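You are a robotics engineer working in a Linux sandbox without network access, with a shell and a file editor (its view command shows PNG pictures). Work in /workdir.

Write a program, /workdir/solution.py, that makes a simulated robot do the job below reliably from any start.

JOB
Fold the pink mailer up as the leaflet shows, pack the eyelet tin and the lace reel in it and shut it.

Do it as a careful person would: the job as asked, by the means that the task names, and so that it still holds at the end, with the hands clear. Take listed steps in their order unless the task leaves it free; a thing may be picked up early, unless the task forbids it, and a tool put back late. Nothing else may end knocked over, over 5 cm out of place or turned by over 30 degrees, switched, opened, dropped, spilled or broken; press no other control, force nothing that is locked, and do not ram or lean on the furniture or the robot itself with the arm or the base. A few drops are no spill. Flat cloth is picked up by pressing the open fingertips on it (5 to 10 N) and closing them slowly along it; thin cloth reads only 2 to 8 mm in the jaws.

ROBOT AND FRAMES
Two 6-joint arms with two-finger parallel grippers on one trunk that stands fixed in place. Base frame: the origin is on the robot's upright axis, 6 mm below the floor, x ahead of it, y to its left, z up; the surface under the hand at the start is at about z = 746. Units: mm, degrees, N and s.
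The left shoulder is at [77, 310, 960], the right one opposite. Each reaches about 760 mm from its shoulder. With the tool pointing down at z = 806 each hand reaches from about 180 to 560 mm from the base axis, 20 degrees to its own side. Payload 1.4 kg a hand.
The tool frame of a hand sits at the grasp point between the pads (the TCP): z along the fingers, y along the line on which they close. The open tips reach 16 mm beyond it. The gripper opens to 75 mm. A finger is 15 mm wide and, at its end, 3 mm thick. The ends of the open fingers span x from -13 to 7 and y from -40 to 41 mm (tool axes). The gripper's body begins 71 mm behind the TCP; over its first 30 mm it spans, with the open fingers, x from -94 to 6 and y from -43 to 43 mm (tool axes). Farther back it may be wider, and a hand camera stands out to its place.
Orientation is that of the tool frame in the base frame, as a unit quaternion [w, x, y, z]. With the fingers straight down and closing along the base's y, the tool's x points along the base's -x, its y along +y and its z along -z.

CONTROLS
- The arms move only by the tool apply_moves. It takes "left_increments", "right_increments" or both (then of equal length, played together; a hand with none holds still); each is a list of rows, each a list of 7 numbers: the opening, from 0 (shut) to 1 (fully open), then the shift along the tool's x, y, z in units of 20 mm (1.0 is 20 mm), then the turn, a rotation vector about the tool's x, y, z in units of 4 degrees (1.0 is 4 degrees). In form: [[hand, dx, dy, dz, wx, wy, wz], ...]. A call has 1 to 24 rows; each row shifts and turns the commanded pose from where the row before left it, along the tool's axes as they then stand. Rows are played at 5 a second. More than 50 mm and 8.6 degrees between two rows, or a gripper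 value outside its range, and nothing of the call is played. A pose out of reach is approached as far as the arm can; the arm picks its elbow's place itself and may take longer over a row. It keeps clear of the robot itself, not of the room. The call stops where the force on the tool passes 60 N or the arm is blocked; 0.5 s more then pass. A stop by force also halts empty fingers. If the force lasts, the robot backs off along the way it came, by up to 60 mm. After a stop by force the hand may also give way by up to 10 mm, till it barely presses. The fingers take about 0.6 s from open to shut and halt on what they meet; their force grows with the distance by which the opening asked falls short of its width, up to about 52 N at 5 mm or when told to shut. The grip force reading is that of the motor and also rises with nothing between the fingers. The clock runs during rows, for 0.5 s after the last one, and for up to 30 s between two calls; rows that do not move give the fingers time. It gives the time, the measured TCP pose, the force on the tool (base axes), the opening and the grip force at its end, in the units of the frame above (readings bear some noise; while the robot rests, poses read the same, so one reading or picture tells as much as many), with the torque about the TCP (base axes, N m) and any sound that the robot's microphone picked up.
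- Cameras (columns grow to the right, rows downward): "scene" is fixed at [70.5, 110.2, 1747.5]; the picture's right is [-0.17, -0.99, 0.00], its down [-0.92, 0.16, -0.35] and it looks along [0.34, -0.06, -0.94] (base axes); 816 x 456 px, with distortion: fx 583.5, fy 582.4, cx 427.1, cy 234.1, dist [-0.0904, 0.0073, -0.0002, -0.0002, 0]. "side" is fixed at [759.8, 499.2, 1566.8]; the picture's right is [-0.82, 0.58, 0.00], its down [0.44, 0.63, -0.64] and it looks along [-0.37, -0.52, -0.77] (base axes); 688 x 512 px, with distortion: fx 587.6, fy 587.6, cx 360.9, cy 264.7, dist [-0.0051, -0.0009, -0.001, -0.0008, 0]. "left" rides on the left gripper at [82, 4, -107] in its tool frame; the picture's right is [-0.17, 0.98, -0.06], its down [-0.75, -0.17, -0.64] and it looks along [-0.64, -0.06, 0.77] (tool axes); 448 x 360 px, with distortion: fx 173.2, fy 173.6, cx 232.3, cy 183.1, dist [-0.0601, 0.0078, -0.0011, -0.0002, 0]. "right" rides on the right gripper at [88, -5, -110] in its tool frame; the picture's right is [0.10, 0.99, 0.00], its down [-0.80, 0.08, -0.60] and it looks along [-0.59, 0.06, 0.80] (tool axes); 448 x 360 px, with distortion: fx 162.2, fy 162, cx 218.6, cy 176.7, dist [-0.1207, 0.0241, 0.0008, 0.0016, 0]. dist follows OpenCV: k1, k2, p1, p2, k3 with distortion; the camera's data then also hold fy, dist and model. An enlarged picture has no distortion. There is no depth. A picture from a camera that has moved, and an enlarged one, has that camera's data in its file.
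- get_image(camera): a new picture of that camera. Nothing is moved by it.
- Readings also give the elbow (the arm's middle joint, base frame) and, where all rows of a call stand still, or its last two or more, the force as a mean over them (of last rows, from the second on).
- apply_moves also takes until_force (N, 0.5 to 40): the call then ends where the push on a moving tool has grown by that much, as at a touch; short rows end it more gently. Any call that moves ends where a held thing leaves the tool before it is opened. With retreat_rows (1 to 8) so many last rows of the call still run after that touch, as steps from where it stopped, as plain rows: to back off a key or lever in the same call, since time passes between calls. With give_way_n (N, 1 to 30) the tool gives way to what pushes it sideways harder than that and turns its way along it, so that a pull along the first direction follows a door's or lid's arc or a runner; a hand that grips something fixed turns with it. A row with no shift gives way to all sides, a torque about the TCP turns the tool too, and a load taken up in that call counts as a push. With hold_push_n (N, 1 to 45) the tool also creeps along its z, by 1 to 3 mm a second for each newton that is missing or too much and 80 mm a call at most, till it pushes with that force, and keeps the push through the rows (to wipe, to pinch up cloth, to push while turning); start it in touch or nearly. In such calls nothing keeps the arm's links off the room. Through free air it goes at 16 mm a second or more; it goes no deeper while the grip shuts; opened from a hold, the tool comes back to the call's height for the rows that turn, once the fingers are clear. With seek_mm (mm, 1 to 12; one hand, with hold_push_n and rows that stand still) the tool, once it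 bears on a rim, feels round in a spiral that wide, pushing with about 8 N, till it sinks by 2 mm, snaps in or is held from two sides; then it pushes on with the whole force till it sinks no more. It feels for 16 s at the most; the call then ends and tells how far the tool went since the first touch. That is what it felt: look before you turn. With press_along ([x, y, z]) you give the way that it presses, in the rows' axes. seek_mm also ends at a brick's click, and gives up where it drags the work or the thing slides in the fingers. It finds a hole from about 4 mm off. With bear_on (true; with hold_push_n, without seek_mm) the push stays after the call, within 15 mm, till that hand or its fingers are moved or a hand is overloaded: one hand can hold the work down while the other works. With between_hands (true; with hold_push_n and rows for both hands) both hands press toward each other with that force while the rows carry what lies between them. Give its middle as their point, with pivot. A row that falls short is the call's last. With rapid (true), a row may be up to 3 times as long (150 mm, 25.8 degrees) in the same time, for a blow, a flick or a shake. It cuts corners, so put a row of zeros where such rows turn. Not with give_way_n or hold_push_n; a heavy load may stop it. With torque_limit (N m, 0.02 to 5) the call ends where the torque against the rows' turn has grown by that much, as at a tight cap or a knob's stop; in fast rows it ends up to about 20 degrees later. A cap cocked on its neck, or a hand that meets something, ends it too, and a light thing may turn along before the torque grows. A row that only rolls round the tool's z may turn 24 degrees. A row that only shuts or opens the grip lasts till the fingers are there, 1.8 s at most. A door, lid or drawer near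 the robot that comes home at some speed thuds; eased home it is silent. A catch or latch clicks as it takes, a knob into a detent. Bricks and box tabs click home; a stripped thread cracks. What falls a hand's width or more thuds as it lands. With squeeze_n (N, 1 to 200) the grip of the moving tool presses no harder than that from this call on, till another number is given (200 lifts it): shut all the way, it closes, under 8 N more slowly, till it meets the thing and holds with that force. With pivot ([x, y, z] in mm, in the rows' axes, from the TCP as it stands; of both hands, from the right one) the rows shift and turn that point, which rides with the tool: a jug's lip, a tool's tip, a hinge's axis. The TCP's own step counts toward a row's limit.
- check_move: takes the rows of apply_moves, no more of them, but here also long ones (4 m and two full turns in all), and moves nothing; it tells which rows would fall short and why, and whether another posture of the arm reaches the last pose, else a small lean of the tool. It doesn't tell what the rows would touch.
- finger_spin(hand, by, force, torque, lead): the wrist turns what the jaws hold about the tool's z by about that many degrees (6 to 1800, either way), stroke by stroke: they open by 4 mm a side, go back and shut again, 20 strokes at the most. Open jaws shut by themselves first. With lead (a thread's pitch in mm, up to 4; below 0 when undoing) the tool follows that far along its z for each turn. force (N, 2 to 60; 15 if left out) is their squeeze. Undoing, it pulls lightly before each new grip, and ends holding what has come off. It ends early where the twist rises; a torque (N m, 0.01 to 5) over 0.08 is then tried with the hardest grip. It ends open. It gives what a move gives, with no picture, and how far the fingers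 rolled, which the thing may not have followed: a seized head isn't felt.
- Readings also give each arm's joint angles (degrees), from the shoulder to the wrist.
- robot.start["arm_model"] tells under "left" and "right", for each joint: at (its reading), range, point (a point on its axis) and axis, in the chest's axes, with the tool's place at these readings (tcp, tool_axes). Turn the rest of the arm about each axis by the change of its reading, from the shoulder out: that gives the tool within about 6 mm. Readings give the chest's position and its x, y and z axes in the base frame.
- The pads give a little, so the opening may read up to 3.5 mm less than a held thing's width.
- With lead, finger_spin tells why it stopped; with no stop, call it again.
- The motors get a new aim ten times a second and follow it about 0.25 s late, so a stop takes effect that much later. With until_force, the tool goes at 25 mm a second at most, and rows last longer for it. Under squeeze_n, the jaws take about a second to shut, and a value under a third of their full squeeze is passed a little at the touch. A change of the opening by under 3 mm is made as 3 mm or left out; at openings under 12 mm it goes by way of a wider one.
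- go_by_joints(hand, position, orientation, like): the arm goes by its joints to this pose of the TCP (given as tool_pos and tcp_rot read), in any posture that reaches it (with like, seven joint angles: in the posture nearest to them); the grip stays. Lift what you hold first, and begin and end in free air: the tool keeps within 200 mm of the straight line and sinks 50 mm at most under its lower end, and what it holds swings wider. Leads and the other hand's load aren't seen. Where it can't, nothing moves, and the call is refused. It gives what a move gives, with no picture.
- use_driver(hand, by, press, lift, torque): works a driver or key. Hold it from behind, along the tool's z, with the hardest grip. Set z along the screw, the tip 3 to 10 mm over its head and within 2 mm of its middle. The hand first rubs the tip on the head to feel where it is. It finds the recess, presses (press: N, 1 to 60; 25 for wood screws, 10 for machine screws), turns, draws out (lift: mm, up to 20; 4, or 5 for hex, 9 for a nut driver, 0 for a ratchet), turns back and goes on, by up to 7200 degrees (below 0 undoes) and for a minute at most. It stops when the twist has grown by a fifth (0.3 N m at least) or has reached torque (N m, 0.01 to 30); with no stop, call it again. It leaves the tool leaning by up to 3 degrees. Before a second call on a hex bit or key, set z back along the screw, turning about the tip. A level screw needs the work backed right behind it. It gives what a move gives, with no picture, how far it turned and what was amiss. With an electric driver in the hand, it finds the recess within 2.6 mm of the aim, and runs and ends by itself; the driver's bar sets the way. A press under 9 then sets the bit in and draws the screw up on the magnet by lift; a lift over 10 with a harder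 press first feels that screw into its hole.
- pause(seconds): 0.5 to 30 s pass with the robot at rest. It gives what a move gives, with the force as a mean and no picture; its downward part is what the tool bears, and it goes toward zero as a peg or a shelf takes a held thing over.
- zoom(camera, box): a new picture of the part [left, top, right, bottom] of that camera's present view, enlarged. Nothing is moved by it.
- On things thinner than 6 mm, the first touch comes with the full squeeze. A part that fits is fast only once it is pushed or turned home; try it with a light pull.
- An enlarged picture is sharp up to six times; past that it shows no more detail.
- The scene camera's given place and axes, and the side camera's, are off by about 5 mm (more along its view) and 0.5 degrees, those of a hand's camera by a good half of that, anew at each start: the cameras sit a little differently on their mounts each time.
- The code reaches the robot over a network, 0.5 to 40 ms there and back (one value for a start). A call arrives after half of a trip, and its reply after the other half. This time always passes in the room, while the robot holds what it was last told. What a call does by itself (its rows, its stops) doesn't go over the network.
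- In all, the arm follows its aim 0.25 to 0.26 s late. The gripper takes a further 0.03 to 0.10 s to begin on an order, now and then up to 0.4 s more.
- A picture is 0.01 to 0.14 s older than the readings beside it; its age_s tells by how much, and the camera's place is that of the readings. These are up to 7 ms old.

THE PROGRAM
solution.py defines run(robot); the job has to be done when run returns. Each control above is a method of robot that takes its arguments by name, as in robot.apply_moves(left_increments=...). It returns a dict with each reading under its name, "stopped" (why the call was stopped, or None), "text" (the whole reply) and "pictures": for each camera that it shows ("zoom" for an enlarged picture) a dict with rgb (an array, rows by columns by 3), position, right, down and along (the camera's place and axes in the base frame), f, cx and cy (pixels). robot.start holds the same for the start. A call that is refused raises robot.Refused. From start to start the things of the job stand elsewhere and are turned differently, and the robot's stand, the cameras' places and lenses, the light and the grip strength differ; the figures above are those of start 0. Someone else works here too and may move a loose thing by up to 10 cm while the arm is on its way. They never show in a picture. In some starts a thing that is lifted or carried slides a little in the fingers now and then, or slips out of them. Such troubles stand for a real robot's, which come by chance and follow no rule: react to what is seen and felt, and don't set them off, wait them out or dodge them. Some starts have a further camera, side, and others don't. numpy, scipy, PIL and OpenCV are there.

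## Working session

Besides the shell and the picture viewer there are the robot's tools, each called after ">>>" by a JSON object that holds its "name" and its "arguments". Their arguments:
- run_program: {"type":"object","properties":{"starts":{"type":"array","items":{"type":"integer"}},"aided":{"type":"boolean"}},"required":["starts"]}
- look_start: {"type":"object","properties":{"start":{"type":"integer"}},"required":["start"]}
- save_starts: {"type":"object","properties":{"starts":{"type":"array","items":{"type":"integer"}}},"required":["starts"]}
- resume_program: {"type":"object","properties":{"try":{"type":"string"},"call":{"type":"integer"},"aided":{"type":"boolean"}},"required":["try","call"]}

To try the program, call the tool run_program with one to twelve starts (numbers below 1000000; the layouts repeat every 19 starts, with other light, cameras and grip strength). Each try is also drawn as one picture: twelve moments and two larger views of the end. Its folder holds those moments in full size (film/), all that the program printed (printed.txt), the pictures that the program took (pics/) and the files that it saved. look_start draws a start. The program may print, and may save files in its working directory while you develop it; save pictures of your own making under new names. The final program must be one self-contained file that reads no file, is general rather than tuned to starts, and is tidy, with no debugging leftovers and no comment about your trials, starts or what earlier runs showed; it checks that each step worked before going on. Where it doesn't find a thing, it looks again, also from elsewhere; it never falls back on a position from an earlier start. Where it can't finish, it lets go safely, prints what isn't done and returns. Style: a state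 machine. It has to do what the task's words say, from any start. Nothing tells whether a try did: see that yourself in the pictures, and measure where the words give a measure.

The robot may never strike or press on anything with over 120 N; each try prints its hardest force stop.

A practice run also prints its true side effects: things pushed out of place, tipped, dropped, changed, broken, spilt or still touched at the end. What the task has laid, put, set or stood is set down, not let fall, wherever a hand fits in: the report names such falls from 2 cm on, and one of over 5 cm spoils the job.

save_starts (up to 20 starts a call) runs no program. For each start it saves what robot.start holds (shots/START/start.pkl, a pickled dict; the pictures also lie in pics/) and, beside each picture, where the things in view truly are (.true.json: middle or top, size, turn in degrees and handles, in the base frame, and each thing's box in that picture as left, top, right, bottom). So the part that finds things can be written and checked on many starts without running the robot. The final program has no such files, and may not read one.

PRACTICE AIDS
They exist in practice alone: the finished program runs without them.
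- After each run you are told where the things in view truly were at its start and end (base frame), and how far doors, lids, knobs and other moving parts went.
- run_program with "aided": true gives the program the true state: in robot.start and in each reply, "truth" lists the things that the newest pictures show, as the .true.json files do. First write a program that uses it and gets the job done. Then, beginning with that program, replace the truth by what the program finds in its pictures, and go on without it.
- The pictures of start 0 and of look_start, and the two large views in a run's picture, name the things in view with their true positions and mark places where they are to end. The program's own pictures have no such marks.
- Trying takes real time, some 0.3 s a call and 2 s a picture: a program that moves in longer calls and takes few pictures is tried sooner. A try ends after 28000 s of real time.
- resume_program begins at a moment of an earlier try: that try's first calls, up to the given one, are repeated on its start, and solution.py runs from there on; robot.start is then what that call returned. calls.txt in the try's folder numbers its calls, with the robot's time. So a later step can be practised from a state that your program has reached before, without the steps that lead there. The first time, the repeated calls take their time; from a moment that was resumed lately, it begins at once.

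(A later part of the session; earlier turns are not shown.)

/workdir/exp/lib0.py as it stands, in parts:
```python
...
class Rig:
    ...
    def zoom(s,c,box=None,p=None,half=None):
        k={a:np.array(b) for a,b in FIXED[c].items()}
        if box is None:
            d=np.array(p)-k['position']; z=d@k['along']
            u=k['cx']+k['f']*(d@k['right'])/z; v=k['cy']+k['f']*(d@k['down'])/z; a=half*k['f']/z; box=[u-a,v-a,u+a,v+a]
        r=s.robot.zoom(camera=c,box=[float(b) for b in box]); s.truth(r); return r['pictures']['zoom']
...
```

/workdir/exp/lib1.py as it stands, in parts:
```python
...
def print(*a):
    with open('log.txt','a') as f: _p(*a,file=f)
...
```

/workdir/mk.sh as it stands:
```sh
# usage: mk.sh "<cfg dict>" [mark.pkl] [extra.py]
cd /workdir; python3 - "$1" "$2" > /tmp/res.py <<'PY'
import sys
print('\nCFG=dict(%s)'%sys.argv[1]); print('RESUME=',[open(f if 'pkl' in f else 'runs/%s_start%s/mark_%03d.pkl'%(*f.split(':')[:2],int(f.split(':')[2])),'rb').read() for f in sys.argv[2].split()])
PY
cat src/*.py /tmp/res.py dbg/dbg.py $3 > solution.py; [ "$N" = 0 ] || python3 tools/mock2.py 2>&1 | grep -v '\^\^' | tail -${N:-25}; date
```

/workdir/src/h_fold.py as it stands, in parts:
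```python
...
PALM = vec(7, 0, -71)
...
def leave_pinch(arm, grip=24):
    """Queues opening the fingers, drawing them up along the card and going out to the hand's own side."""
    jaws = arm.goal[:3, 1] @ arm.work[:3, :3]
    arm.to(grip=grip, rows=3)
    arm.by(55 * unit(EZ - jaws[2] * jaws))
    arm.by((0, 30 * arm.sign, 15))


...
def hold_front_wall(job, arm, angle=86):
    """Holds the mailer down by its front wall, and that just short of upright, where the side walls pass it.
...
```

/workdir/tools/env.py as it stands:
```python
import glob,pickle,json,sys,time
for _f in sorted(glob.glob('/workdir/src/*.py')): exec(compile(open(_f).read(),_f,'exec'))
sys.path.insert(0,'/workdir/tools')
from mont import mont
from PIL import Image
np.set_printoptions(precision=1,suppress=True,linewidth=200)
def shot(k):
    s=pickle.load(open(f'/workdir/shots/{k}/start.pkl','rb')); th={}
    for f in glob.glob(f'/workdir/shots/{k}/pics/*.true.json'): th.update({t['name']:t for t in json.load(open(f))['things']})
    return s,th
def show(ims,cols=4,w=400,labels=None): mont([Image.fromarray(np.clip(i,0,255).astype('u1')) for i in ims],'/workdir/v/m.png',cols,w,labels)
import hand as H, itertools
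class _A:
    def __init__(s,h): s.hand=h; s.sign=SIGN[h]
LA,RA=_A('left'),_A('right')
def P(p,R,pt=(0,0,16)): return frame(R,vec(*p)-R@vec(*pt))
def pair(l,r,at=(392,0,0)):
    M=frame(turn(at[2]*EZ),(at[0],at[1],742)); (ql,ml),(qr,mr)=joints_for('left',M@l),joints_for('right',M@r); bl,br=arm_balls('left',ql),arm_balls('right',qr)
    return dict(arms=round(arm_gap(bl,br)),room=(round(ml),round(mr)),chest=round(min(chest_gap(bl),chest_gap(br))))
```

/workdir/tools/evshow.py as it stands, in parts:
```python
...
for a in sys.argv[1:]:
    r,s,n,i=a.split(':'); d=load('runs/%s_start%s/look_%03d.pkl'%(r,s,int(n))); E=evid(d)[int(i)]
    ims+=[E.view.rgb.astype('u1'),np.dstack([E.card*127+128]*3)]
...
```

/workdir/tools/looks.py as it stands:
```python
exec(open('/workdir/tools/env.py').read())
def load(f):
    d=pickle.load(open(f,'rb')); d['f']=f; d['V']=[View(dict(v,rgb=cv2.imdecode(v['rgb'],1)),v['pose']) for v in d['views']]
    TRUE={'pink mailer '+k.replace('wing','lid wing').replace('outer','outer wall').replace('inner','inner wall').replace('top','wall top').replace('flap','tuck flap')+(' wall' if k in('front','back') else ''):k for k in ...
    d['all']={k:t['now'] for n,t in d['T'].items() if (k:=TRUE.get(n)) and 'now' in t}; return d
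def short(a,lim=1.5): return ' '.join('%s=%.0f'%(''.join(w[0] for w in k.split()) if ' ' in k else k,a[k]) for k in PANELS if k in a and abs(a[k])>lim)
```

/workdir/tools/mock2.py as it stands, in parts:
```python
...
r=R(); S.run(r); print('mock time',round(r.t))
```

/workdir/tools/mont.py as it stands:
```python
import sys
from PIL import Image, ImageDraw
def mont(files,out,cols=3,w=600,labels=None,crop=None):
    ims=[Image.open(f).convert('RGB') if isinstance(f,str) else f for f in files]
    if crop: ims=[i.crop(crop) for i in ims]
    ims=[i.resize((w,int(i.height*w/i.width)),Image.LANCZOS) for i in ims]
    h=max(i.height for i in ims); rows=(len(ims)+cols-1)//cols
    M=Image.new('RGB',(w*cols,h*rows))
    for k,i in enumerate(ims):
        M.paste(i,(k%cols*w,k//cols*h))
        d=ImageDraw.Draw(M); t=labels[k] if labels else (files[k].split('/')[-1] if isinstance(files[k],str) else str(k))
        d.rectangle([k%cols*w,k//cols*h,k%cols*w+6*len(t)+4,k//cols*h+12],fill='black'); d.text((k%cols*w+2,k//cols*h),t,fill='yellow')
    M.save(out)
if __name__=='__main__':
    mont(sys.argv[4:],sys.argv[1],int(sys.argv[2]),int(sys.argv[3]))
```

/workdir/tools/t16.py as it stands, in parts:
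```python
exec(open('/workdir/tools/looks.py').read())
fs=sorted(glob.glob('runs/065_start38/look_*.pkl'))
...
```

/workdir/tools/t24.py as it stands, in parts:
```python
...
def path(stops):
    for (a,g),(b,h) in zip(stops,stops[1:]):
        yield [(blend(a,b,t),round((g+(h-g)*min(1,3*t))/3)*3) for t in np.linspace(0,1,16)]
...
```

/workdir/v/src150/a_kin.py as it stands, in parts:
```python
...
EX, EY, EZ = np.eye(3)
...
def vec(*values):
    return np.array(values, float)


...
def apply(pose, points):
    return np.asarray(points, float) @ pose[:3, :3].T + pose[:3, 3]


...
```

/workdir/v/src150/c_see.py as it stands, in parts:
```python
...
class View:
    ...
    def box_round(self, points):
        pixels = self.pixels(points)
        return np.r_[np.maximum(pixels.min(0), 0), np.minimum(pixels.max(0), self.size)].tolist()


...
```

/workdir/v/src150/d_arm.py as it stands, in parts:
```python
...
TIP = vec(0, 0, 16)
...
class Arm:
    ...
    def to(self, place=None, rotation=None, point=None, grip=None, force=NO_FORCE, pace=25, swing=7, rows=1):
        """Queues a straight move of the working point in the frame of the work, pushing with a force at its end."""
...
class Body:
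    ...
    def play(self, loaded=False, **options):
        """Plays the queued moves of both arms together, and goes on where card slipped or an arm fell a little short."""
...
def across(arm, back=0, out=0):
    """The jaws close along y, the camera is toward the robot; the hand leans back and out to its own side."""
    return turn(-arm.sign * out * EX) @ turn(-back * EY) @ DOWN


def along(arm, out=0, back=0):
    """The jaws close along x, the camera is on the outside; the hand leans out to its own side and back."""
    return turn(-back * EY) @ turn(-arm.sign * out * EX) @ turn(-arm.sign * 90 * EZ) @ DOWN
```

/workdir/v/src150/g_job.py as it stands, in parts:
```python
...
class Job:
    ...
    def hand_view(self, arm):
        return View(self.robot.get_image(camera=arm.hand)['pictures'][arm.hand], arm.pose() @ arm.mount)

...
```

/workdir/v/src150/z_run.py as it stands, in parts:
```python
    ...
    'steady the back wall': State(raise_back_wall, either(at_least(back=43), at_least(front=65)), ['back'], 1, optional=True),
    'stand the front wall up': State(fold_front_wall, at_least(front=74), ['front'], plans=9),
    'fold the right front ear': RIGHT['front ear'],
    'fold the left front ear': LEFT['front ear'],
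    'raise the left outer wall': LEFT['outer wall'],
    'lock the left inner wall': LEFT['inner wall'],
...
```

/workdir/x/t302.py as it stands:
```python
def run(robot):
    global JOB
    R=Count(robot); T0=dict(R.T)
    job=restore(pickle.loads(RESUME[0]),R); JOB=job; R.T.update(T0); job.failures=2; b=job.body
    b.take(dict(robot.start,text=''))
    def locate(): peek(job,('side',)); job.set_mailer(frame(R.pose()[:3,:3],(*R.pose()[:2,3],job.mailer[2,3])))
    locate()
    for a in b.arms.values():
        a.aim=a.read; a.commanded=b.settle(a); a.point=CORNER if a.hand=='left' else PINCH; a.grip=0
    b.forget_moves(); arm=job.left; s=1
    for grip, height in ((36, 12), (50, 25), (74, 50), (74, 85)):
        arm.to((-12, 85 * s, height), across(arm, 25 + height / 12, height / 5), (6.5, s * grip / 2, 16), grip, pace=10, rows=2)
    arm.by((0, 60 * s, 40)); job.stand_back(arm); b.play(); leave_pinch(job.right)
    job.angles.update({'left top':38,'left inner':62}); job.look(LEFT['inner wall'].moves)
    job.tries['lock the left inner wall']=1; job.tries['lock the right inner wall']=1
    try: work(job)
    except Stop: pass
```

>>> {"name": "resume_program", "arguments": {"try": "150_start302", "call": 355, "aided": true}}

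```text
start 302: the program ran to its end; ended at 879 s after 55 calls; force stops 0; side effects: none; picture: runs/155_start302/film.png
truly, at the start (base frame, mm): pink mailer middle [390.0, 85.0, 742.0], turned -95.0 degrees; eyelet tin middle [589.0, 230.0, 749.0], turned 172.0 degrees; pink mailer inside top [394.0, 85.0, 743.0], turned -95.0 degrees; lace reel middle [491.0, -199.0, 750.0], turned -46.0 degrees; pink mailer right front ear middle [304.0, -4.0, 742.0], turned to -0.0 degrees (shut 90.0, open 0.0); pink mailer left front ear middle [321.0, 188.0, 742.0], turned to -0.0 degrees (shut 90.0, open 0.0); pink mailer left wall top middle [403.0, 227.0, 742.0], turned to -0.0 degrees (shut 90.0, open 0.0); pink mailer left outer wall middle [400.0, 194.0, 742.0], turned to -0.0 degrees (shut 90.0, open 0.0); pink mailer right wall top middle [378.0, -57.0, 742.0], turned to -0.0 degrees (shut 90.0, open 0.0); pink mailer right inner wall middle [375.0, -90.0, 742.0], turned to -0.0 degrees (shut 90.0, open 0.0); pink mailer left inner wall middle [406.0, 260.0, 742.0], turned to -0.0 degrees (shut 90.0, open 0.0); pink mailer right outer wall middle [381.0, -24.0, 742.0], turned to -0.0 degrees (shut 90.0, open 0.0); pink mailer front wall middle [312.0, 92.0, 742.0], turned to 0.0 degrees (shut 90.0, open 0.0); book page middle [374.0, 368.0, 754.0], turned -81.0 degrees; pink mailer left back ear middle [477.0, 174.0, 742.0], turned to 0.0 degrees (shut 90.0, open 0.0); pink mailer right back ear middle [460.0, -18.0, 742.0], turned to 0.0 degrees (shut 90.0, open 0.0)
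truly, at the end (base frame, mm): pink mailer middle [381.0, -32.0, 742.0], turned -80.0 degrees; eyelet tin middle [589.0, 230.0, 749.0], turned 172.0 degrees; pink mailer inside top [385.0, -31.0, 743.0], turned -80.0 degrees; lace reel middle [515.0, -286.0, 750.0], turned -75.0 degrees; pink mailer right inner wall middle [413.0, -205.0, 743.0], turned to 1.0 degrees (shut 90.0, open 0.0); pink mailer right wall top middle [407.0, -172.0, 742.0], turned to 0.9 degrees (shut 90.0, open 0.0); pink mailer left lid wing middle [488.0, 78.0, 819.0], turned to -1.4 degrees (shut 90.0, open 0.0); pink mailer left wall top middle [361.0, 82.0, 794.0], turned to 35.3 degrees (shut 90.0, open 0.0); pink mailer right outer wall middle [401.0, -139.0, 742.0], turned to 0.2 degrees (shut 90.0, open 0.0); pink mailer left inner wall middle [366.0, 55.0, 808.0], turned to 71.2 degrees (shut 90.0, open 0.0); yellow baby t-shirt middle [426.0, -413.0, 762.0], its own corners (two of the hem, then the upper outer ends) [[361.0, -489.0, 742.0], [412.0, -477.0, 762.0], [515.0, -497.0, 743.0], [393.0, -319.0, 741.0]], the middle of its top edge [511.0, -447.0, 749.0], 26% lying open; pink mailer right back ear middle [448.0, -98.0, 777.0], turned to 82.8 degrees (shut 90.0, open 0.0); pink mailer right lid wing middle [519.0, -97.0, 820.0], turned to 0.4 degrees (shut 90.0, open 0.0); pink mailer right front ear middle [359.0, -108.0, 775.0], turned to 101.7 degrees (shut 90.0, open 0.0); pink mailer left back ear middle [421.0, 52.0, 778.0], turned to 89.8 degrees (shut 90.0, open 0.0); book page middle [374.0, 368.0, 754.0], turned -81.0 degrees
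truly, parts that move: pink mailer right front ear turns from 90 (shut) to 0 (open) degrees: -0 at the start, -0 to 101.8 on the way, 101.7 at the end; pink mailer left front ear turns from 90 (shut) to 0 (open) degrees: -0 at the start, -0 to 90.1 on the way, 86.7 at the end; pink mailer left wall top turns from 90 (shut) to 0 (open) degrees: -0 at the start, -0 to 61.5 on the way, 35.3 at the end; pink mailer left outer wall turns from 90 (shut) to 0 (open) degrees: -0 at the start, -0 to 90.4 on the way, 90.3 at the end; pink mailer right wall top turns from 90 (shut) to 0 (open) degrees: -0 at the start, -0 to 0.9 on the way, 0.9 at the end; pink mailer right inner wall turns from 90 (shut) to 0 (open) degrees: -0 at the start, -0 to 1 on the way, 1 at the end; pink mailer left inner wall turns from 90 (shut) to 0 (open) degrees: -0 at the start, -0 to 120.3 on the way, 71.2 at the end; pink mailer right outer wall turns from 90 (shut) to 0 (open) degrees: -0 at the start, -0 to 0.6 on the way, 0.2 at the end
```

```bash
cd /workdir && cp v/solution_150.py solution.py; sed -n '/^stand_ou/,$p' runs/155_start302/log.txt | cut -c1-250
```

```text
stand_ou l 26,125,82 off 1,1,-0 F 0.0,0.0,0.0 w74 | r 29,-84,42 off -3,2,-1 F -0.8,0.0,-0.6 w2 |     ==  326 [1. 1. 0.] 0  back=82 lbe=90 lo=52 lt=35 li=70 rfe=102 rbe=77
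play_aga l 26,29,80 off -4,2,-5 F 0.0,-2.0,-1.9 w63 | r 29,-84,42 off -4,4,-1 F -0.8,2.0,-0.6 w2 |     ==  328 [-2. -0.  0.] 2  back=81 lfe=87 lbe=90 lo=83 lt=35 li=70 rfe=102 rbe=78
play_aga l 26,26,62 off -4,2,-5 F 0.0,-1.5,-2.0 w60 | r 29,-84,42 off -4,3,-1 F -0.8,1.5,-0.6 w2 |     ==  330 [-2. -0.  0.] 2  back=81 lfe=88 lbe=90 lo=83 lt=37 li=72 rfe=102 rbe=78
play_aga l 26,56,19 off -1,-3,1 F 0.0,0.0,-0.6 w27 | r 29,-84,42 off -3,1,-1 F -0.8,0.0,-0.6 w2 |     ==  332 [-0. -0.  0.] 1  back=81 lfe=89 lbe=90 lo=89 lt=55 li=103 rfe=102 rbe=77
close_si l 28,74,13 off -1,4,-2 F 0.0,0.0,1.0 w9 | r 24,-84,39 off -3,6,-0 F -0.8,0.0,-0.6 w2 |     ==  334 [0. 5. 1.] 1 1 back=88 lfe=90 lbe=90 lo=90 lt=59 li=120 rfe=102 rbe=76
push_tab l -37,74,64 off 2,1,6 F 0.0,0.0,-18.0 w11 |     ==  336 [ 5. -4.  2.] 1 3 back=86 lfe=90 lbe=90 lo=90 lt=57 li=120 rfe=102 rbe=79
push_tab l -37,74,64 off 3,0,5 F 0.0,0.0,-18.0 w11 |     ==  338 [ 5. -4.  2.] 1 2 back=87 lfe=90 lbe=90 lo=90 lt=58 li=119 rfe=102 rbe=79
push_tab l -37,74,64 off 0,3,-1 F 0.0,0.0,-28.0 w14 |     ==  340 [ 3. -6.  1.] 0 1 back=88 lfe=90 lbe=90 lo=90 lt=60 li=115 rfe=102 rbe=78
push_tab l -37,74,64 off -0,2,-2 F 0.0,0.0,-28.0 w9 |     ==  342 [ 2. -8.  0.] 1  back=88 lfe=90 lbe=90 lo=90 lt=62 li=118 rfe=102 rbe=79
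lock_sid l 35,229,130 off -1,3,-0 F 0.0,0.0,0.0 w74 |     ==  345 [-5. -6.  0.] 6  front=76 back=88 lfe=87 lbe=90 rfe=102 rbe=83
  see 350 (386,-40,10) back=46 lo=51 lt=36 li=75
MARK 350 end t=879
```

```bash
cd /workdir && cat > x/t302b.py <<'E'
exec(open('/workdir/x/t302.py').read()) if 0 else None
def probe(job,arm):
    b=job.body; r=job.right
    arm.to(grip=13, rows=3)
    arm.to((-37, 74 * arm.sign, 64), across(arm, 49, 1), PALM, rows=3)
    arm.to(force=-24 * EZ, rows=4); b.play()
    arm.to(grip=0, force=-24 * EZ, rows=6); b.play(squeeze_n=7)
    leave_pinch(r); r.to((-20,-190,95),along(r,55),TIP,0,pace=40); b.play()
    def shot():
        v=job.hand_view(r); job.robot.zoom(camera='right',box=v.box_round(apply(job.mailer,vec(-10,70,50)+65*np.array([(1,0,0),(-1,0,0),(0,0,1),(0,0,-1)]))))
    shot(); r.to((60,-130,85),across(r,20,65),TIP,0,pace=40); b.play(); shot()
    try: hold_front_wall(job,r,90)
    except Trouble as e: print(e)
    raise Stop
RECLINED=RECLINED._replace(seat=probe)
E
cat x/t302.py x/t302b.py > x/t302c.py; N=0 sh mk.sh "trace=('lock the',),cams=('side',),once=('lock the left',)" "151:302:295" x/t302c.py
```

```text
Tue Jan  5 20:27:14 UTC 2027
```

>>> {"name": "resume_program", "arguments": {"try": "150_start302", "call": 355, "aided": true}}

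```text
start 302: the program ran to its end; ended at 812 s after 13 calls; force stops 0; side effects: none; picture: runs/156_start302/film.png
truly, at the start (base frame, mm): pink mailer middle [390.0, 85.0, 742.0], turned -95.0 degrees; eyelet tin middle [589.0, 230.0, 749.0], turned 172.0 degrees; pink mailer inside top [394.0, 85.0, 743.0], turned -95.0 degrees; lace reel middle [491.0, -199.0, 750.0], turned -46.0 degrees; pink mailer right front ear middle [304.0, -4.0, 742.0], turned to -0.0 degrees (shut 90.0, open 0.0); pink mailer left front ear middle [321.0, 188.0, 742.0], turned to -0.0 degrees (shut 90.0, open 0.0); pink mailer left wall top middle [403.0, 227.0, 742.0], turned to -0.0 degrees (shut 90.0, open 0.0); pink mailer left outer wall middle [400.0, 194.0, 742.0], turned to -0.0 degrees (shut 90.0, open 0.0); pink mailer right wall top middle [378.0, -57.0, 742.0], turned to -0.0 degrees (shut 90.0, open 0.0); pink mailer right inner wall middle [375.0, -90.0, 742.0], turned to -0.0 degrees (shut 90.0, open 0.0); pink mailer left inner wall middle [406.0, 260.0, 742.0], turned to -0.0 degrees (shut 90.0, open 0.0); pink mailer right outer wall middle [381.0, -24.0, 742.0], turned to -0.0 degrees (shut 90.0, open 0.0); pink mailer front wall middle [312.0, 92.0, 742.0], turned to 0.0 degrees (shut 90.0, open 0.0); book page middle [374.0, 368.0, 754.0], turned -81.0 degrees; pink mailer left back ear middle [477.0, 174.0, 742.0], turned to 0.0 degrees (shut 90.0, open 0.0); pink mailer right back ear middle [460.0, -18.0, 742.0], turned to 0.0 degrees (shut 90.0, open 0.0)
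truly, at the end (base frame, mm): pink mailer middle [398.0, -46.0, 742.0], turned -85.0 degrees; eyelet tin middle [589.0, 230.0, 749.0], turned 172.0 degrees; pink mailer inside top [402.0, -45.0, 743.0], turned -85.0 degrees; lace reel middle [515.0, -286.0, 750.0], turned -75.0 degrees; pink mailer right inner wall middle [414.0, -221.0, 743.0], turned to 1.0 degrees (shut 90.0, open 0.0); pink mailer left wall top middle [387.0, 69.0, 794.0], turned to 35.2 degrees (shut 90.0, open 0.0); pink mailer right wall top middle [411.0, -188.0, 742.0], turned to 0.9 degrees (shut 90.0, open 0.0); yellow baby t-shirt middle [426.0, -413.0, 762.0], its own corners (two of the hem, then the upper outer ends) [[361.0, -489.0, 742.0], [412.0, -477.0, 762.0], [515.0, -497.0, 743.0], [393.0, -319.0, 741.0]], the middle of its top edge [511.0, -447.0, 749.0], 26% lying open; pink mailer left inner wall middle [390.0, 42.0, 808.0], turned to 70.3 degrees (shut 90.0, open 0.0); pink mailer left lid wing middle [513.0, 54.0, 820.0], turned to 0.8 degrees (shut 90.0, open 0.0); pink mailer right outer wall middle [408.0, -154.0, 742.0], turned to 0.2 degrees (shut 90.0, open 0.0); pink mailer left outer wall middle [389.0, 51.0, 766.0], turned to 52.6 degrees (shut 90.0, open 0.0); pink mailer right back ear middle [459.0, -118.0, 777.0], turned to 82.4 degrees (shut 90.0, open 0.0); pink mailer right lid wing middle [529.0, -123.0, 820.0], turned to 0.4 degrees (shut 90.0, open 0.0); pink mailer left back ear middle [445.0, 34.0, 778.0], turned to 89.8 degrees (shut 90.0, open 0.0); pink mailer right front ear middle [368.0, -119.0, 775.0], turned to 101.8 degrees (shut 90.0, open 0.0)
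truly, parts that move: pink mailer right front ear turns from 90 (shut) to 0 (open) degrees: -0 at the start, -0 to 101.8 on the way, 101.8 at the end; pink mailer left front ear turns from 90 (shut) to 0 (open) degrees: -0 at the start, -0 to -0 on the way, -0 at the end; pink mailer left wall top turns from 90 (shut) to 0 (open) degrees: -0 at the start, -0 to 61.5 on the way, 35.2 at the end; pink mailer left outer wall turns from 90 (shut) to 0 (open) degrees: -0 at the start, -0 to 90.4 on the way, 52.6 at the end; pink mailer right wall top turns from 90 (shut) to 0 (open) degrees: -0 at the start, -0 to 0.9 on the way, 0.9 at the end; pink mailer right inner wall turns from 90 (shut) to 0 (open) degrees: -0 at the start, -0 to 1 on the way, 1 at the end; pink mailer left inner wall turns from 90 (shut) to 0 (open) degrees: -0 at the start, -0 to 118.2 on the way, 70.3 at the end; pink mailer right outer wall turns from 90 (shut) to 0 (open) degrees: -0 at the start, -0 to 0.4 on the way, 0.2 at the end
```

```bash
cd /workdir && cp v/solution_150.py solution.py; sed -n '/^close_si/,$p' runs/156_start302/log.txt | cut -c1-250; python3 - <<'E'
import sys,glob; sys.path.insert(0,'tools')
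from mont import *
F=sorted(glob.glob('runs/156_start302/pics/*.png')); F=[F[i+1] for i,f in enumerate(F[:-1]) if 'right' in f][-2:]
mont([Image.open(f).convert('RGB') for f in F],'v/m.png',2,600,[f[-12:] for f in F])
E
```

```text
(no output)
```

View /workdir/v/m.png

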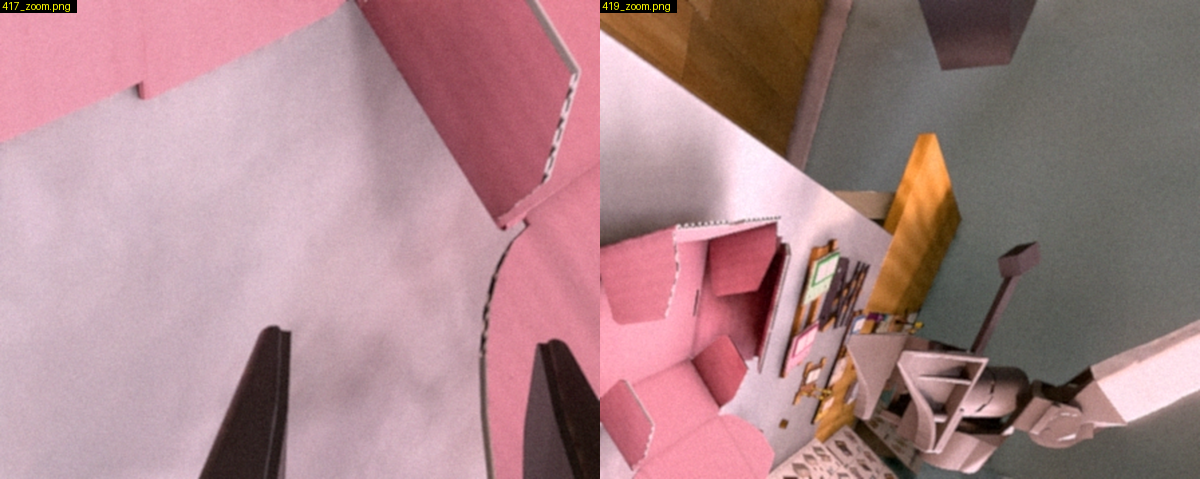

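```bash
cd /workdir && sed -i '1d; s/^def probe(job,arm):/def probe(job,arm):\n    if isinstance(job,Rehearsal): return push_tab_in(job,arm)/' x/t302b.py; cat x/t302.py x/t302b.py > x/t302c.py; N=0 sh mk.sh "trace=('lock the',),cams=('side',),once=('lock the left',)" "151:302:295" x/t302c.py
```

```text
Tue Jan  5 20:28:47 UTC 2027
```

>>> {"name": "resume_program", "arguments": {"try": "150_start302", "call": 355, "aided": true}}

```text
start 302: the program ran to its end; ended at 885 s after 57 calls; force stops 0; side effects: mailer front is still touched; mailer left side is still touched; mailer left inner is still touched; mailer left roll is still touched; picture: runs/157_start302/film.png
truly, at the start (base frame, mm): pink mailer middle [390.0, 85.0, 742.0], turned -95.0 degrees; eyelet tin middle [589.0, 230.0, 749.0], turned 172.0 degrees; pink mailer inside top [394.0, 85.0, 743.0], turned -95.0 degrees; lace reel middle [491.0, -199.0, 750.0], turned -46.0 degrees; pink mailer right front ear middle [304.0, -4.0, 742.0], turned to -0.0 degrees (shut 90.0, open 0.0); pink mailer left front ear middle [321.0, 188.0, 742.0], turned to -0.0 degrees (shut 90.0, open 0.0); pink mailer left wall top middle [403.0, 227.0, 742.0], turned to -0.0 degrees (shut 90.0, open 0.0); pink mailer left outer wall middle [400.0, 194.0, 742.0], turned to -0.0 degrees (shut 90.0, open 0.0); pink mailer right wall top middle [378.0, -57.0, 742.0], turned to -0.0 degrees (shut 90.0, open 0.0); pink mailer right inner wall middle [375.0, -90.0, 742.0], turned to -0.0 degrees (shut 90.0, open 0.0); pink mailer left inner wall middle [406.0, 260.0, 742.0], turned to -0.0 degrees (shut 90.0, open 0.0); pink mailer right outer wall middle [381.0, -24.0, 742.0], turned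 to -0.0 degrees (shut 90.0, open 0.0); pink mailer front wall middle [312.0, 92.0, 742.0], turned to 0.0 degrees (shut 90.0, open 0.0); book page middle [374.0, 368.0, 754.0], turned -81.0 degrees; pink mailer left back ear middle [477.0, 174.0, 742.0], turned to 0.0 degrees (shut 90.0, open 0.0); pink mailer right back ear middle [460.0, -18.0, 742.0], turned to 0.0 degrees (shut 90.0, open 0.0)
truly, at the end (base frame, mm): pink mailer middle [405.0, -27.0, 742.0], turned -87.0 degrees; eyelet tin middle [589.0, 230.0, 749.0], turned 172.0 degrees; lace reel middle [515.0, -286.0, 750.0], turned -75.0 degrees; pink mailer left back ear middle [435.0, 50.0, 774.0], turned to 89.5 degrees (shut 90.0, open 0.0); pink mailer left outer wall middle [401.0, 51.0, 773.0], turned to 90.0 degrees (shut 90.0, open 0.0); pink mailer left inner wall middle [402.0, 45.0, 776.0], turned to 110.6 degrees (shut 90.0, open 0.0); pink mailer left wall top middle [401.0, 48.0, 804.0], turned to 69.4 degrees (shut 90.0, open 0.0); pink mailer right front ear middle [381.0, -99.0, 771.0], turned to 101.8 degrees (shut 90.0, open 0.0); pink mailer front wall middle [356.0, -29.0, 772.0], turned to 89.5 degrees (shut 90.0, open 0.0); pink mailer left front ear middle [374.0, 47.0, 771.0], turned to 89.5 degrees (shut 90.0, open 0.0); pink mailer back wall middle [460.0, -24.0, 772.0], turned to 79.6 degrees (shut 90.0, open 0.0); pink mailer left lid wing middle [469.0, 66.0, 848.0], turned to 0.8 degrees (shut 90.0, open 0.0); pink mailer right back ear middle [443.0, -103.0, 774.0], turned to 82.5 degrees (shut 90.0, open 0.0); pink mailer right outer wall middle [411.0, -136.0, 742.0], turned to 0.5 degrees (shut 90.0, open 0.0); pink mailer lid middle [474.0, -23.0, 849.0], turned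 to -0.0 degrees (shut 90.0, open 0.0); pink mailer right wall top middle [413.0, -169.0, 743.0], turned to 0.9 degrees (shut 90.0, open 0.0)
truly, parts that move: pink mailer right front ear turns from 90 (shut) to 0 (open) degrees: -0 at the start, -0 to 101.8 on the way, 101.8 at the end; pink mailer left front ear turns from 90 (shut) to 0 (open) degrees: -0 at the start, -0 to 90.1 on the way, 89.5 at the end; pink mailer left wall top turns from 90 (shut) to 0 (open) degrees: -0 at the start, -0 to 69.4 on the way, 69.4 at the end; pink mailer left outer wall turns from 90 (shut) to 0 (open) degrees: -0 at the start, -0 to 90.4 on the way, 90 at the end; pink mailer right wall top turns from 90 (shut) to 0 (open) degrees: -0 at the start, -0 to 0.9 on the way, 0.9 at the end; pink mailer right inner wall turns from 90 (shut) to 0 (open) degrees: -0 at the start, -0 to 1 on the way, 1 at the end; pink mailer left inner wall turns from 90 (shut) to 0 (open) degrees: -0 at the start, -0 to 120.1 on the way, 110.6 at the end; pink mailer right outer wall turns from 90 (shut) to 0 (open) degrees: -0 at the start, -0 to 0.5 on the way, 0.5 at the end
```

```bash
cd /workdir && cp v/solution_150.py solution.py; sed -n '/^close_si/,$p' runs/157_start302/log.txt | cut -c1-250; python3 - <<'E'
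import sys,glob,json; sys.path.insert(0,'tools')
from mont import *
F=[f for f in sorted(glob.glob('runs/157_start302/pics/*zoom.png')) if json.load(open(f[:-4]+'.json'))['position'][2]<1200][-2:]
mont([Image.open(f).convert('RGB') for f in F],'v/m.png',2,600,[f[-12:] for f in F])
E
```

```text
close_si l 28,74,14 off -1,3,-2 F 0.0,0.0,1.0 w9 | r 23,-84,39 off -3,5,-1 F -0.8,-0.0,-0.6 w2 |     ==  334 [-2.  4.  1.] 1  back=88 lfe=90 lbe=90 lo=90 lt=60 li=120 rfe=102 rbe=76
probe l -37,74,64 off 1,3,1 F 0.0,0.0,-24.0 w12 |     ==  336 [ 2. -3.  1.] 1 1 back=87 lfe=90 lbe=90 lo=90 lt=58 li=120 rfe=102 rbe=78
probe l -37,74,64 off 2,2,1 F 0.0,0.0,-24.0 w9 |     ==  338 [ 2. -5.  0.] 1  back=88 lfe=90 lbe=90 lo=90 lt=60 li=119 rfe=102 rbe=78
probe r -20,-190,95 off -1,-1,1 F 0.0,0.0,0.0 w0 |     ==  340 [ 2. -5.  0.] 1  front=77 back=88 lfe=90 lbe=90 lo=90 lt=61 li=118
probe r 60,-130,85 off 2,-2,1 F 0.0,0.0,0.0 w0 |     ==  344 [ 2. -5.  0.] 1  front=78 back=80 lfe=90 lbe=90 lo=90 lt=63 li=117 rbe=82
hold_fro r -58,-40,40 off 1,0,1 F 0.0,0.0,0.0 w46 |     ==  348 [ 2. -5.  0.] 1  front=78 back=79 lfe=90 lbe=90 lo=90 lt=64 li=116 rfe=102 rbe=82
pinch r -49,-40,41 off 2,0,0 F 0.0,0.0,0.0 w3 |     ==  350 [ 2. -6.  0.] 1  front=90 back=80 lfe=90 lbe=90 lo=90 lt=69 li=111 rfe=102 rbe=82
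hold_fro r -49,-40,41 off 0,-1,-2 F 0.0,0.0,-8.0 w3 |     ==  352 [ 2. -6.  0.] 1  front=90 back=80 lfe=90 lbe=90 lo=90 lt=69 li=111 rfe=102 rbe=82
```

View /workdir/v/m.png

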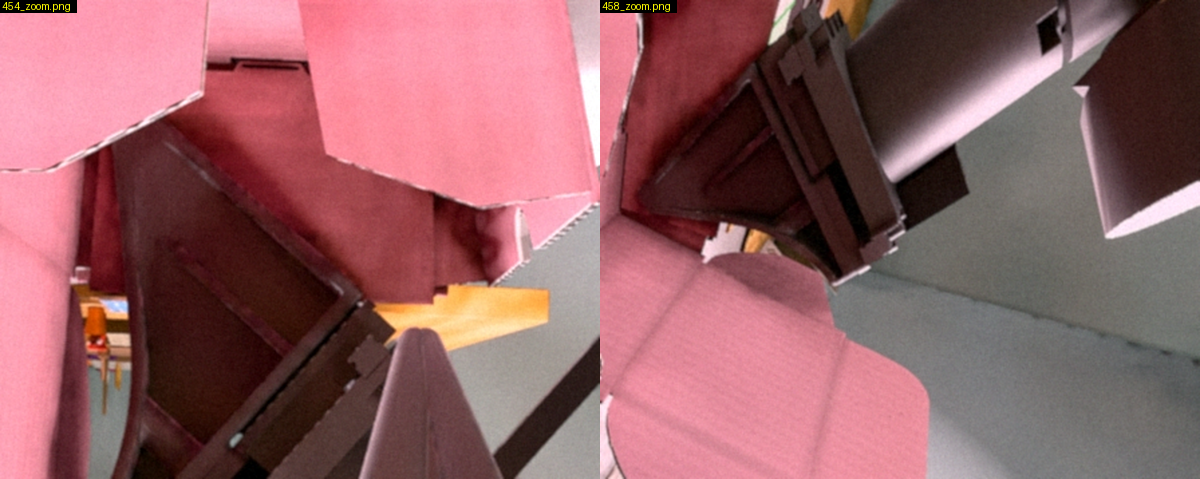

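```bash
cd /workdir; cat > tools/front.py <<'E'
exec(open('/workdir/tools/looks.py').read())
import re,os
for r in sorted(glob.glob('/workdir/runs/1[2-5]*_start*/log.txt')):
    L=open(r).read().split('MARK '); d=os.path.dirname(r); out=[]
    for blk in L[1:]:
        name=blk.split('\n')[0]; sees=re.findall(r'  see (\d+) \((\S+)\)',blk)
        if not sees or not os.path.exists(f:='%s/look_%03d.pkl'%(d,int(sees[-1][0]))): continue
        if 'stand the front' in name or 'lock the left' in name or 'raise the left outer' in name:
            D=load(f); m=re.search(r'  see \d+ \S+ [^T\n]*front=(\d+)',blk)
            if 'stand' in name: out.append('at %s stand %.0f seen %s |'%(sees[-1][1],D['all'].get('front',-1),m and m[1]))
            elif 'raise' in name: out.append('pre %.0f |'%D['all'].get('front',-1))
            else: out.append('lock %s lo%.0f lt%.0f'%('CLICK'*('click' in blk),D['all'].get('left outer',-1),D['all'].get('left top',-1)))
    if len(out)>1: print(d[14:].replace('start',''),*out)
E
python3 tools/front.py
```

```text
127_191 at 423,-31,1 stand 82 seen 83 | pre 87 | lock CLICK lo90 lt82
127_193 at 407,-71,11 stand 83 seen 83 | pre 86 | lock  lo49 lt52 lock  lo90 lt74
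127_194 at 420,-29,0 stand 85 seen 85 | pre 87 | lock  lo90 lt78
127_196 at 419,-28,-5 stand 82 seen 83 | pre 87 | lock  lo90 lt77
127_197 at 414,-68,0 stand 84 seen 84 | pre 86 | lock  lo90 lt79
127_199 at 411,-73,11 stand 84 seen 84 | pre 86 | lock  lo90 lt79
127_200 at 427,-17,-3 stand 83 seen 83 | pre 87 | lock  lo90 lt78
127_201 at 401,-70,0 stand 83 seen 84 | pre 87 | lock  lo90 lt79
127_202 at 421,-33,-0 stand 83 seen 84 | pre 86 | lock  lo90 lt79
127_203 at 411,-10,-0 stand 83 seen 84 | pre 87 | lock  lo90 lt77
127_205 at 410,-51,0 stand 84 seen 84 | pre 87 | lock  lo90 lt78
128_195 at 421,-29,1 stand 84 seen 84 | pre 87 | lock  lo90 lt79
128_200 at 430,-31,0 stand 82 seen 82 | pre 87 | lock  lo90 lt77
128_209 at 437,-13,0 stand 83 seen 82 | pre 87 | lock  lo90 lt77
128_211 at 419,-75,0 stand 83 seen 84 | pre 87 | lock  lo90 lt76
128_214 at 418,-29,-0 stand 82 seen 82 | pre 87 | lock CLICK lo90 lt80
128_217 at 433,29,-9 stand 83 seen 84 | pre 86 | lock  lo90 lt77
128_219 at 430,-11,0 stand 83 seen 83 | pre 87 | lock  lo90 lt77
128_224 at 409,-49,-0 stand 58 seen 61 | at 408,-49,-0 stand 83 seen 86 | pre 86 | lock CLICK lo90 lt81
128_225 at 423,-29,1 stand 82 seen 82 | pre 86 | lock CLICK lo90 lt80
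128_226 at 423,-30,6 stand 83 seen 83 | pre 87 | lock CLICK lo90 lt80
128_227 at 419,-32,0 stand 84 seen 84 | pre 88 | lock CLICK lo90 lt82
130_232 at 419,-30,2 stand 82 seen 82 | pre 87 | lock  lo90 lt78
134_240 at 432,-33,-0 stand 82 seen 82 | pre 86 | lock  lo90 lt79
141_252 at 424,-33,1 stand 83 seen 82 | pre 86 | lock  lo90 lt78
141_253 at 408,-28,-5 stand 83 seen 84 | pre 86 | lock  lo90 lt77
141_254 at 411,-68,-6 stand 83 seen 84 | pre 87 | lock  lo90 lt76
141_255 at 401,30,-9 stand 82 seen 82 | pre 87 | lock  lo90 lt78
141_256 at 413,-71,9 stand 84 seen 84 | pre 86 | lock  lo90 lt77
141_257 at 431,-50,-0 stand 83 seen 82 | pre 87 | lock  lo90 lt78
141_258 at 419,-31,-0 stand 83 seen 83 | pre 87 | lock CLICK lo90 lt82
141_259 at 411,-32,5 stand 83 seen 83 | pre 86 | lock  lo90 lt79
141_260 at 398,11,4 stand 82 seen 81 | pre 87 | lock  lo90 lt77
141_261 at 413,-33,1 stand 83 seen 84 | pre 87 | lock  lo90 lt77
141_262 at 397,-49,0 stand 84 seen 84 | pre 87 | lock  lo90 lt78
141_263 at 423,-29,0 stand 81 seen 81 | pre 87 | lock  lo90 lt78
145_260 at 409,-30,-5 stand 82 seen 80 | pre 87 | lock  lo90 lt78
145_269 at 401,-94,5 stand 85 seen 83 | pre 86 | lock  lo48 lt51 lock CLICK lo90 lt84
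149_232 at 419,-33,3 stand 80 seen 80 | pre 87 | lock  lo90 lt76
149_265 at 424,-51,1 stand 83 seen 84 | pre 86 | lock  lo90 lt78
149_274 at 434,27,-10 stand 82 seen 81 | pre 85 | lock CLICK lo90 lt83
149_290 at 440,-19,3 stand 80 seen 81 | pre 86 | lock  lo90 lt77
149_293 at 425,28,-4 stand 82 seen 82 | pre 86 | lock  lo90 lt76
149_298 at 401,8,6 stand 82 seen 82 | pre 87 | lock  lo90 lt77
151_291 at 423,-44,-4 stand 82 seen 83 | pre 87 | lock CLICK lo90 lt80
151_302 at 434,-53,6 stand 80 seen 80 | pre 86 | lock  lo90 lt77
```

```bash
cd /workdir && cmp solution.py v/solution_150.py && echo same && wc -l solution.py src/*.py && diff -r src v/src150 | head -150
```

```text
same
  2466 solution.py
   139 src/a_kin.py
    64 src/b_card.py
   142 src/c_see.py
   153 src/c_tfit.py
   114 src/c_utable.py
   236 src/d_arm.py
    80 src/e_cal.py
   168 src/g_job.py
   579 src/h_fold.py
   460 src/i_room.py
   165 src/j_lid.py
   175 src/z_run.py
  4941 total
diff -r src/h_fold.py v/src150/h_fold.py
7d6
< PALM = vec(7, 0, -71)
423c422
< def roll_side_wall(job, arm, stance):
---
> def roll_side_wall(job, arm):
425,426c424,425
<     s = arm.sign
<     spot = vec(stance.x - 2, 192 * s, -CARD / 2)
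---
>     s, back = arm.sign, 33
>     spot = vec(-14, 192 * s, -CARD / 2)
432c431
<         rotation = across(arm, np.interp(tip[2], (10, 45), (stance.low + 3, stance.high)), lean)
---
>         rotation = across(arm, np.interp(tip[2], (10, 45), (28, back)), lean)
435c434
<     stand_outer_wall(job, arm, spot, stance.high)
---
>     stand_outer_wall(job, arm, spot, back)
445c444
< def close_side_wall(job, arm, stance):
---
> def close_side_wall(job, arm):
449,451c448,450
<         arm.to((stance.x, 70 * s, low), across(arm, stance.low, 2), CORNER, 27, force=-EZ, rows=3)
<         arm.to((stance.x, 72 * s, low), grip=0, rows=2)
<         arm.to((stance.x, 74 * s, low + 5), across(arm, stance.low, 6), force=EZ, rows=6)
---
>         arm.to((-12, 70 * s, low), across(arm, 25, 2), CORNER, 27, force=-EZ, rows=3)
>         arm.to((-12, 72 * s, low), grip=0, rows=2)
>         arm.to((-12, 74 * s, low + 5), across(arm, 25, 6), force=EZ, rows=6)
476,485c475,483
<     """Holds the walls loosely and presses on their top with the palm, till the inner wall's tab clicks into its slot."""
<     for force in (18, 28):
<         arm.to(grip=13, rows=3)
<         arm.to((-37, 74 * arm.sign, 64), across(arm, 49, 1), PALM, rows=3)
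<         arm.to(force=-force * EZ, rows=4)
<         job.body.play()
<         arm.to(grip=0, force=-force * EZ, rows=6)
<         job.body.play(squeeze_n=force / 3)
<         if heard_click(job, arm):
<             break
---
>     """Holds the walls loosely and leans the hand back till its palm bears on their top."""
>     s, rotation = arm.sign, across(arm, 53, 1)
>     arm.to((-12, 74 * s, 16), grip=13, rows=3)
>     arm.to((31, 74 * s, 24), rotation, pace=6, swing=4)
>     job.body.play(squeeze_n=200)
>     arm.to(grip=0, rows=5)
>     arm.to((31, 74 * s, 14), pace=3)
>     arm.to(force=(2, 0, -16 - 4 * job.failures), rows=7)
>     job.body.play(squeeze_n=5)
489,494d486
< # Where along a side wall the fingertips work, how far the hand leans back over the wall and at its foot,
< # and how it seats the tab.
< Stance = namedtuple('Stance', 'x high low seat')
< UPRIGHT, RECLINED = Stance(-12, 33, 25, draw_tab_in), Stance(28, 50, 46, push_tab_in)
< 
< 
515,516c507
<     holder, s = job.other(arm), arm.sign
<     stance, short = (RECLINED, 7) if job.failures else (UPRIGHT, 3)
---
>     holder, s, short = job.other(arm), arm.sign, 7 if job.failures else 3
523c514
<     roll_side_wall(job, arm, stance)
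---
>     roll_side_wall(job, arm)
527,528c518,519
<     close_side_wall(job, arm, stance)
<     stance.seat(job, arm)
---
>     close_side_wall(job, arm)
>     (push_tab_in if job.failures else draw_tab_in)(job, arm)
```

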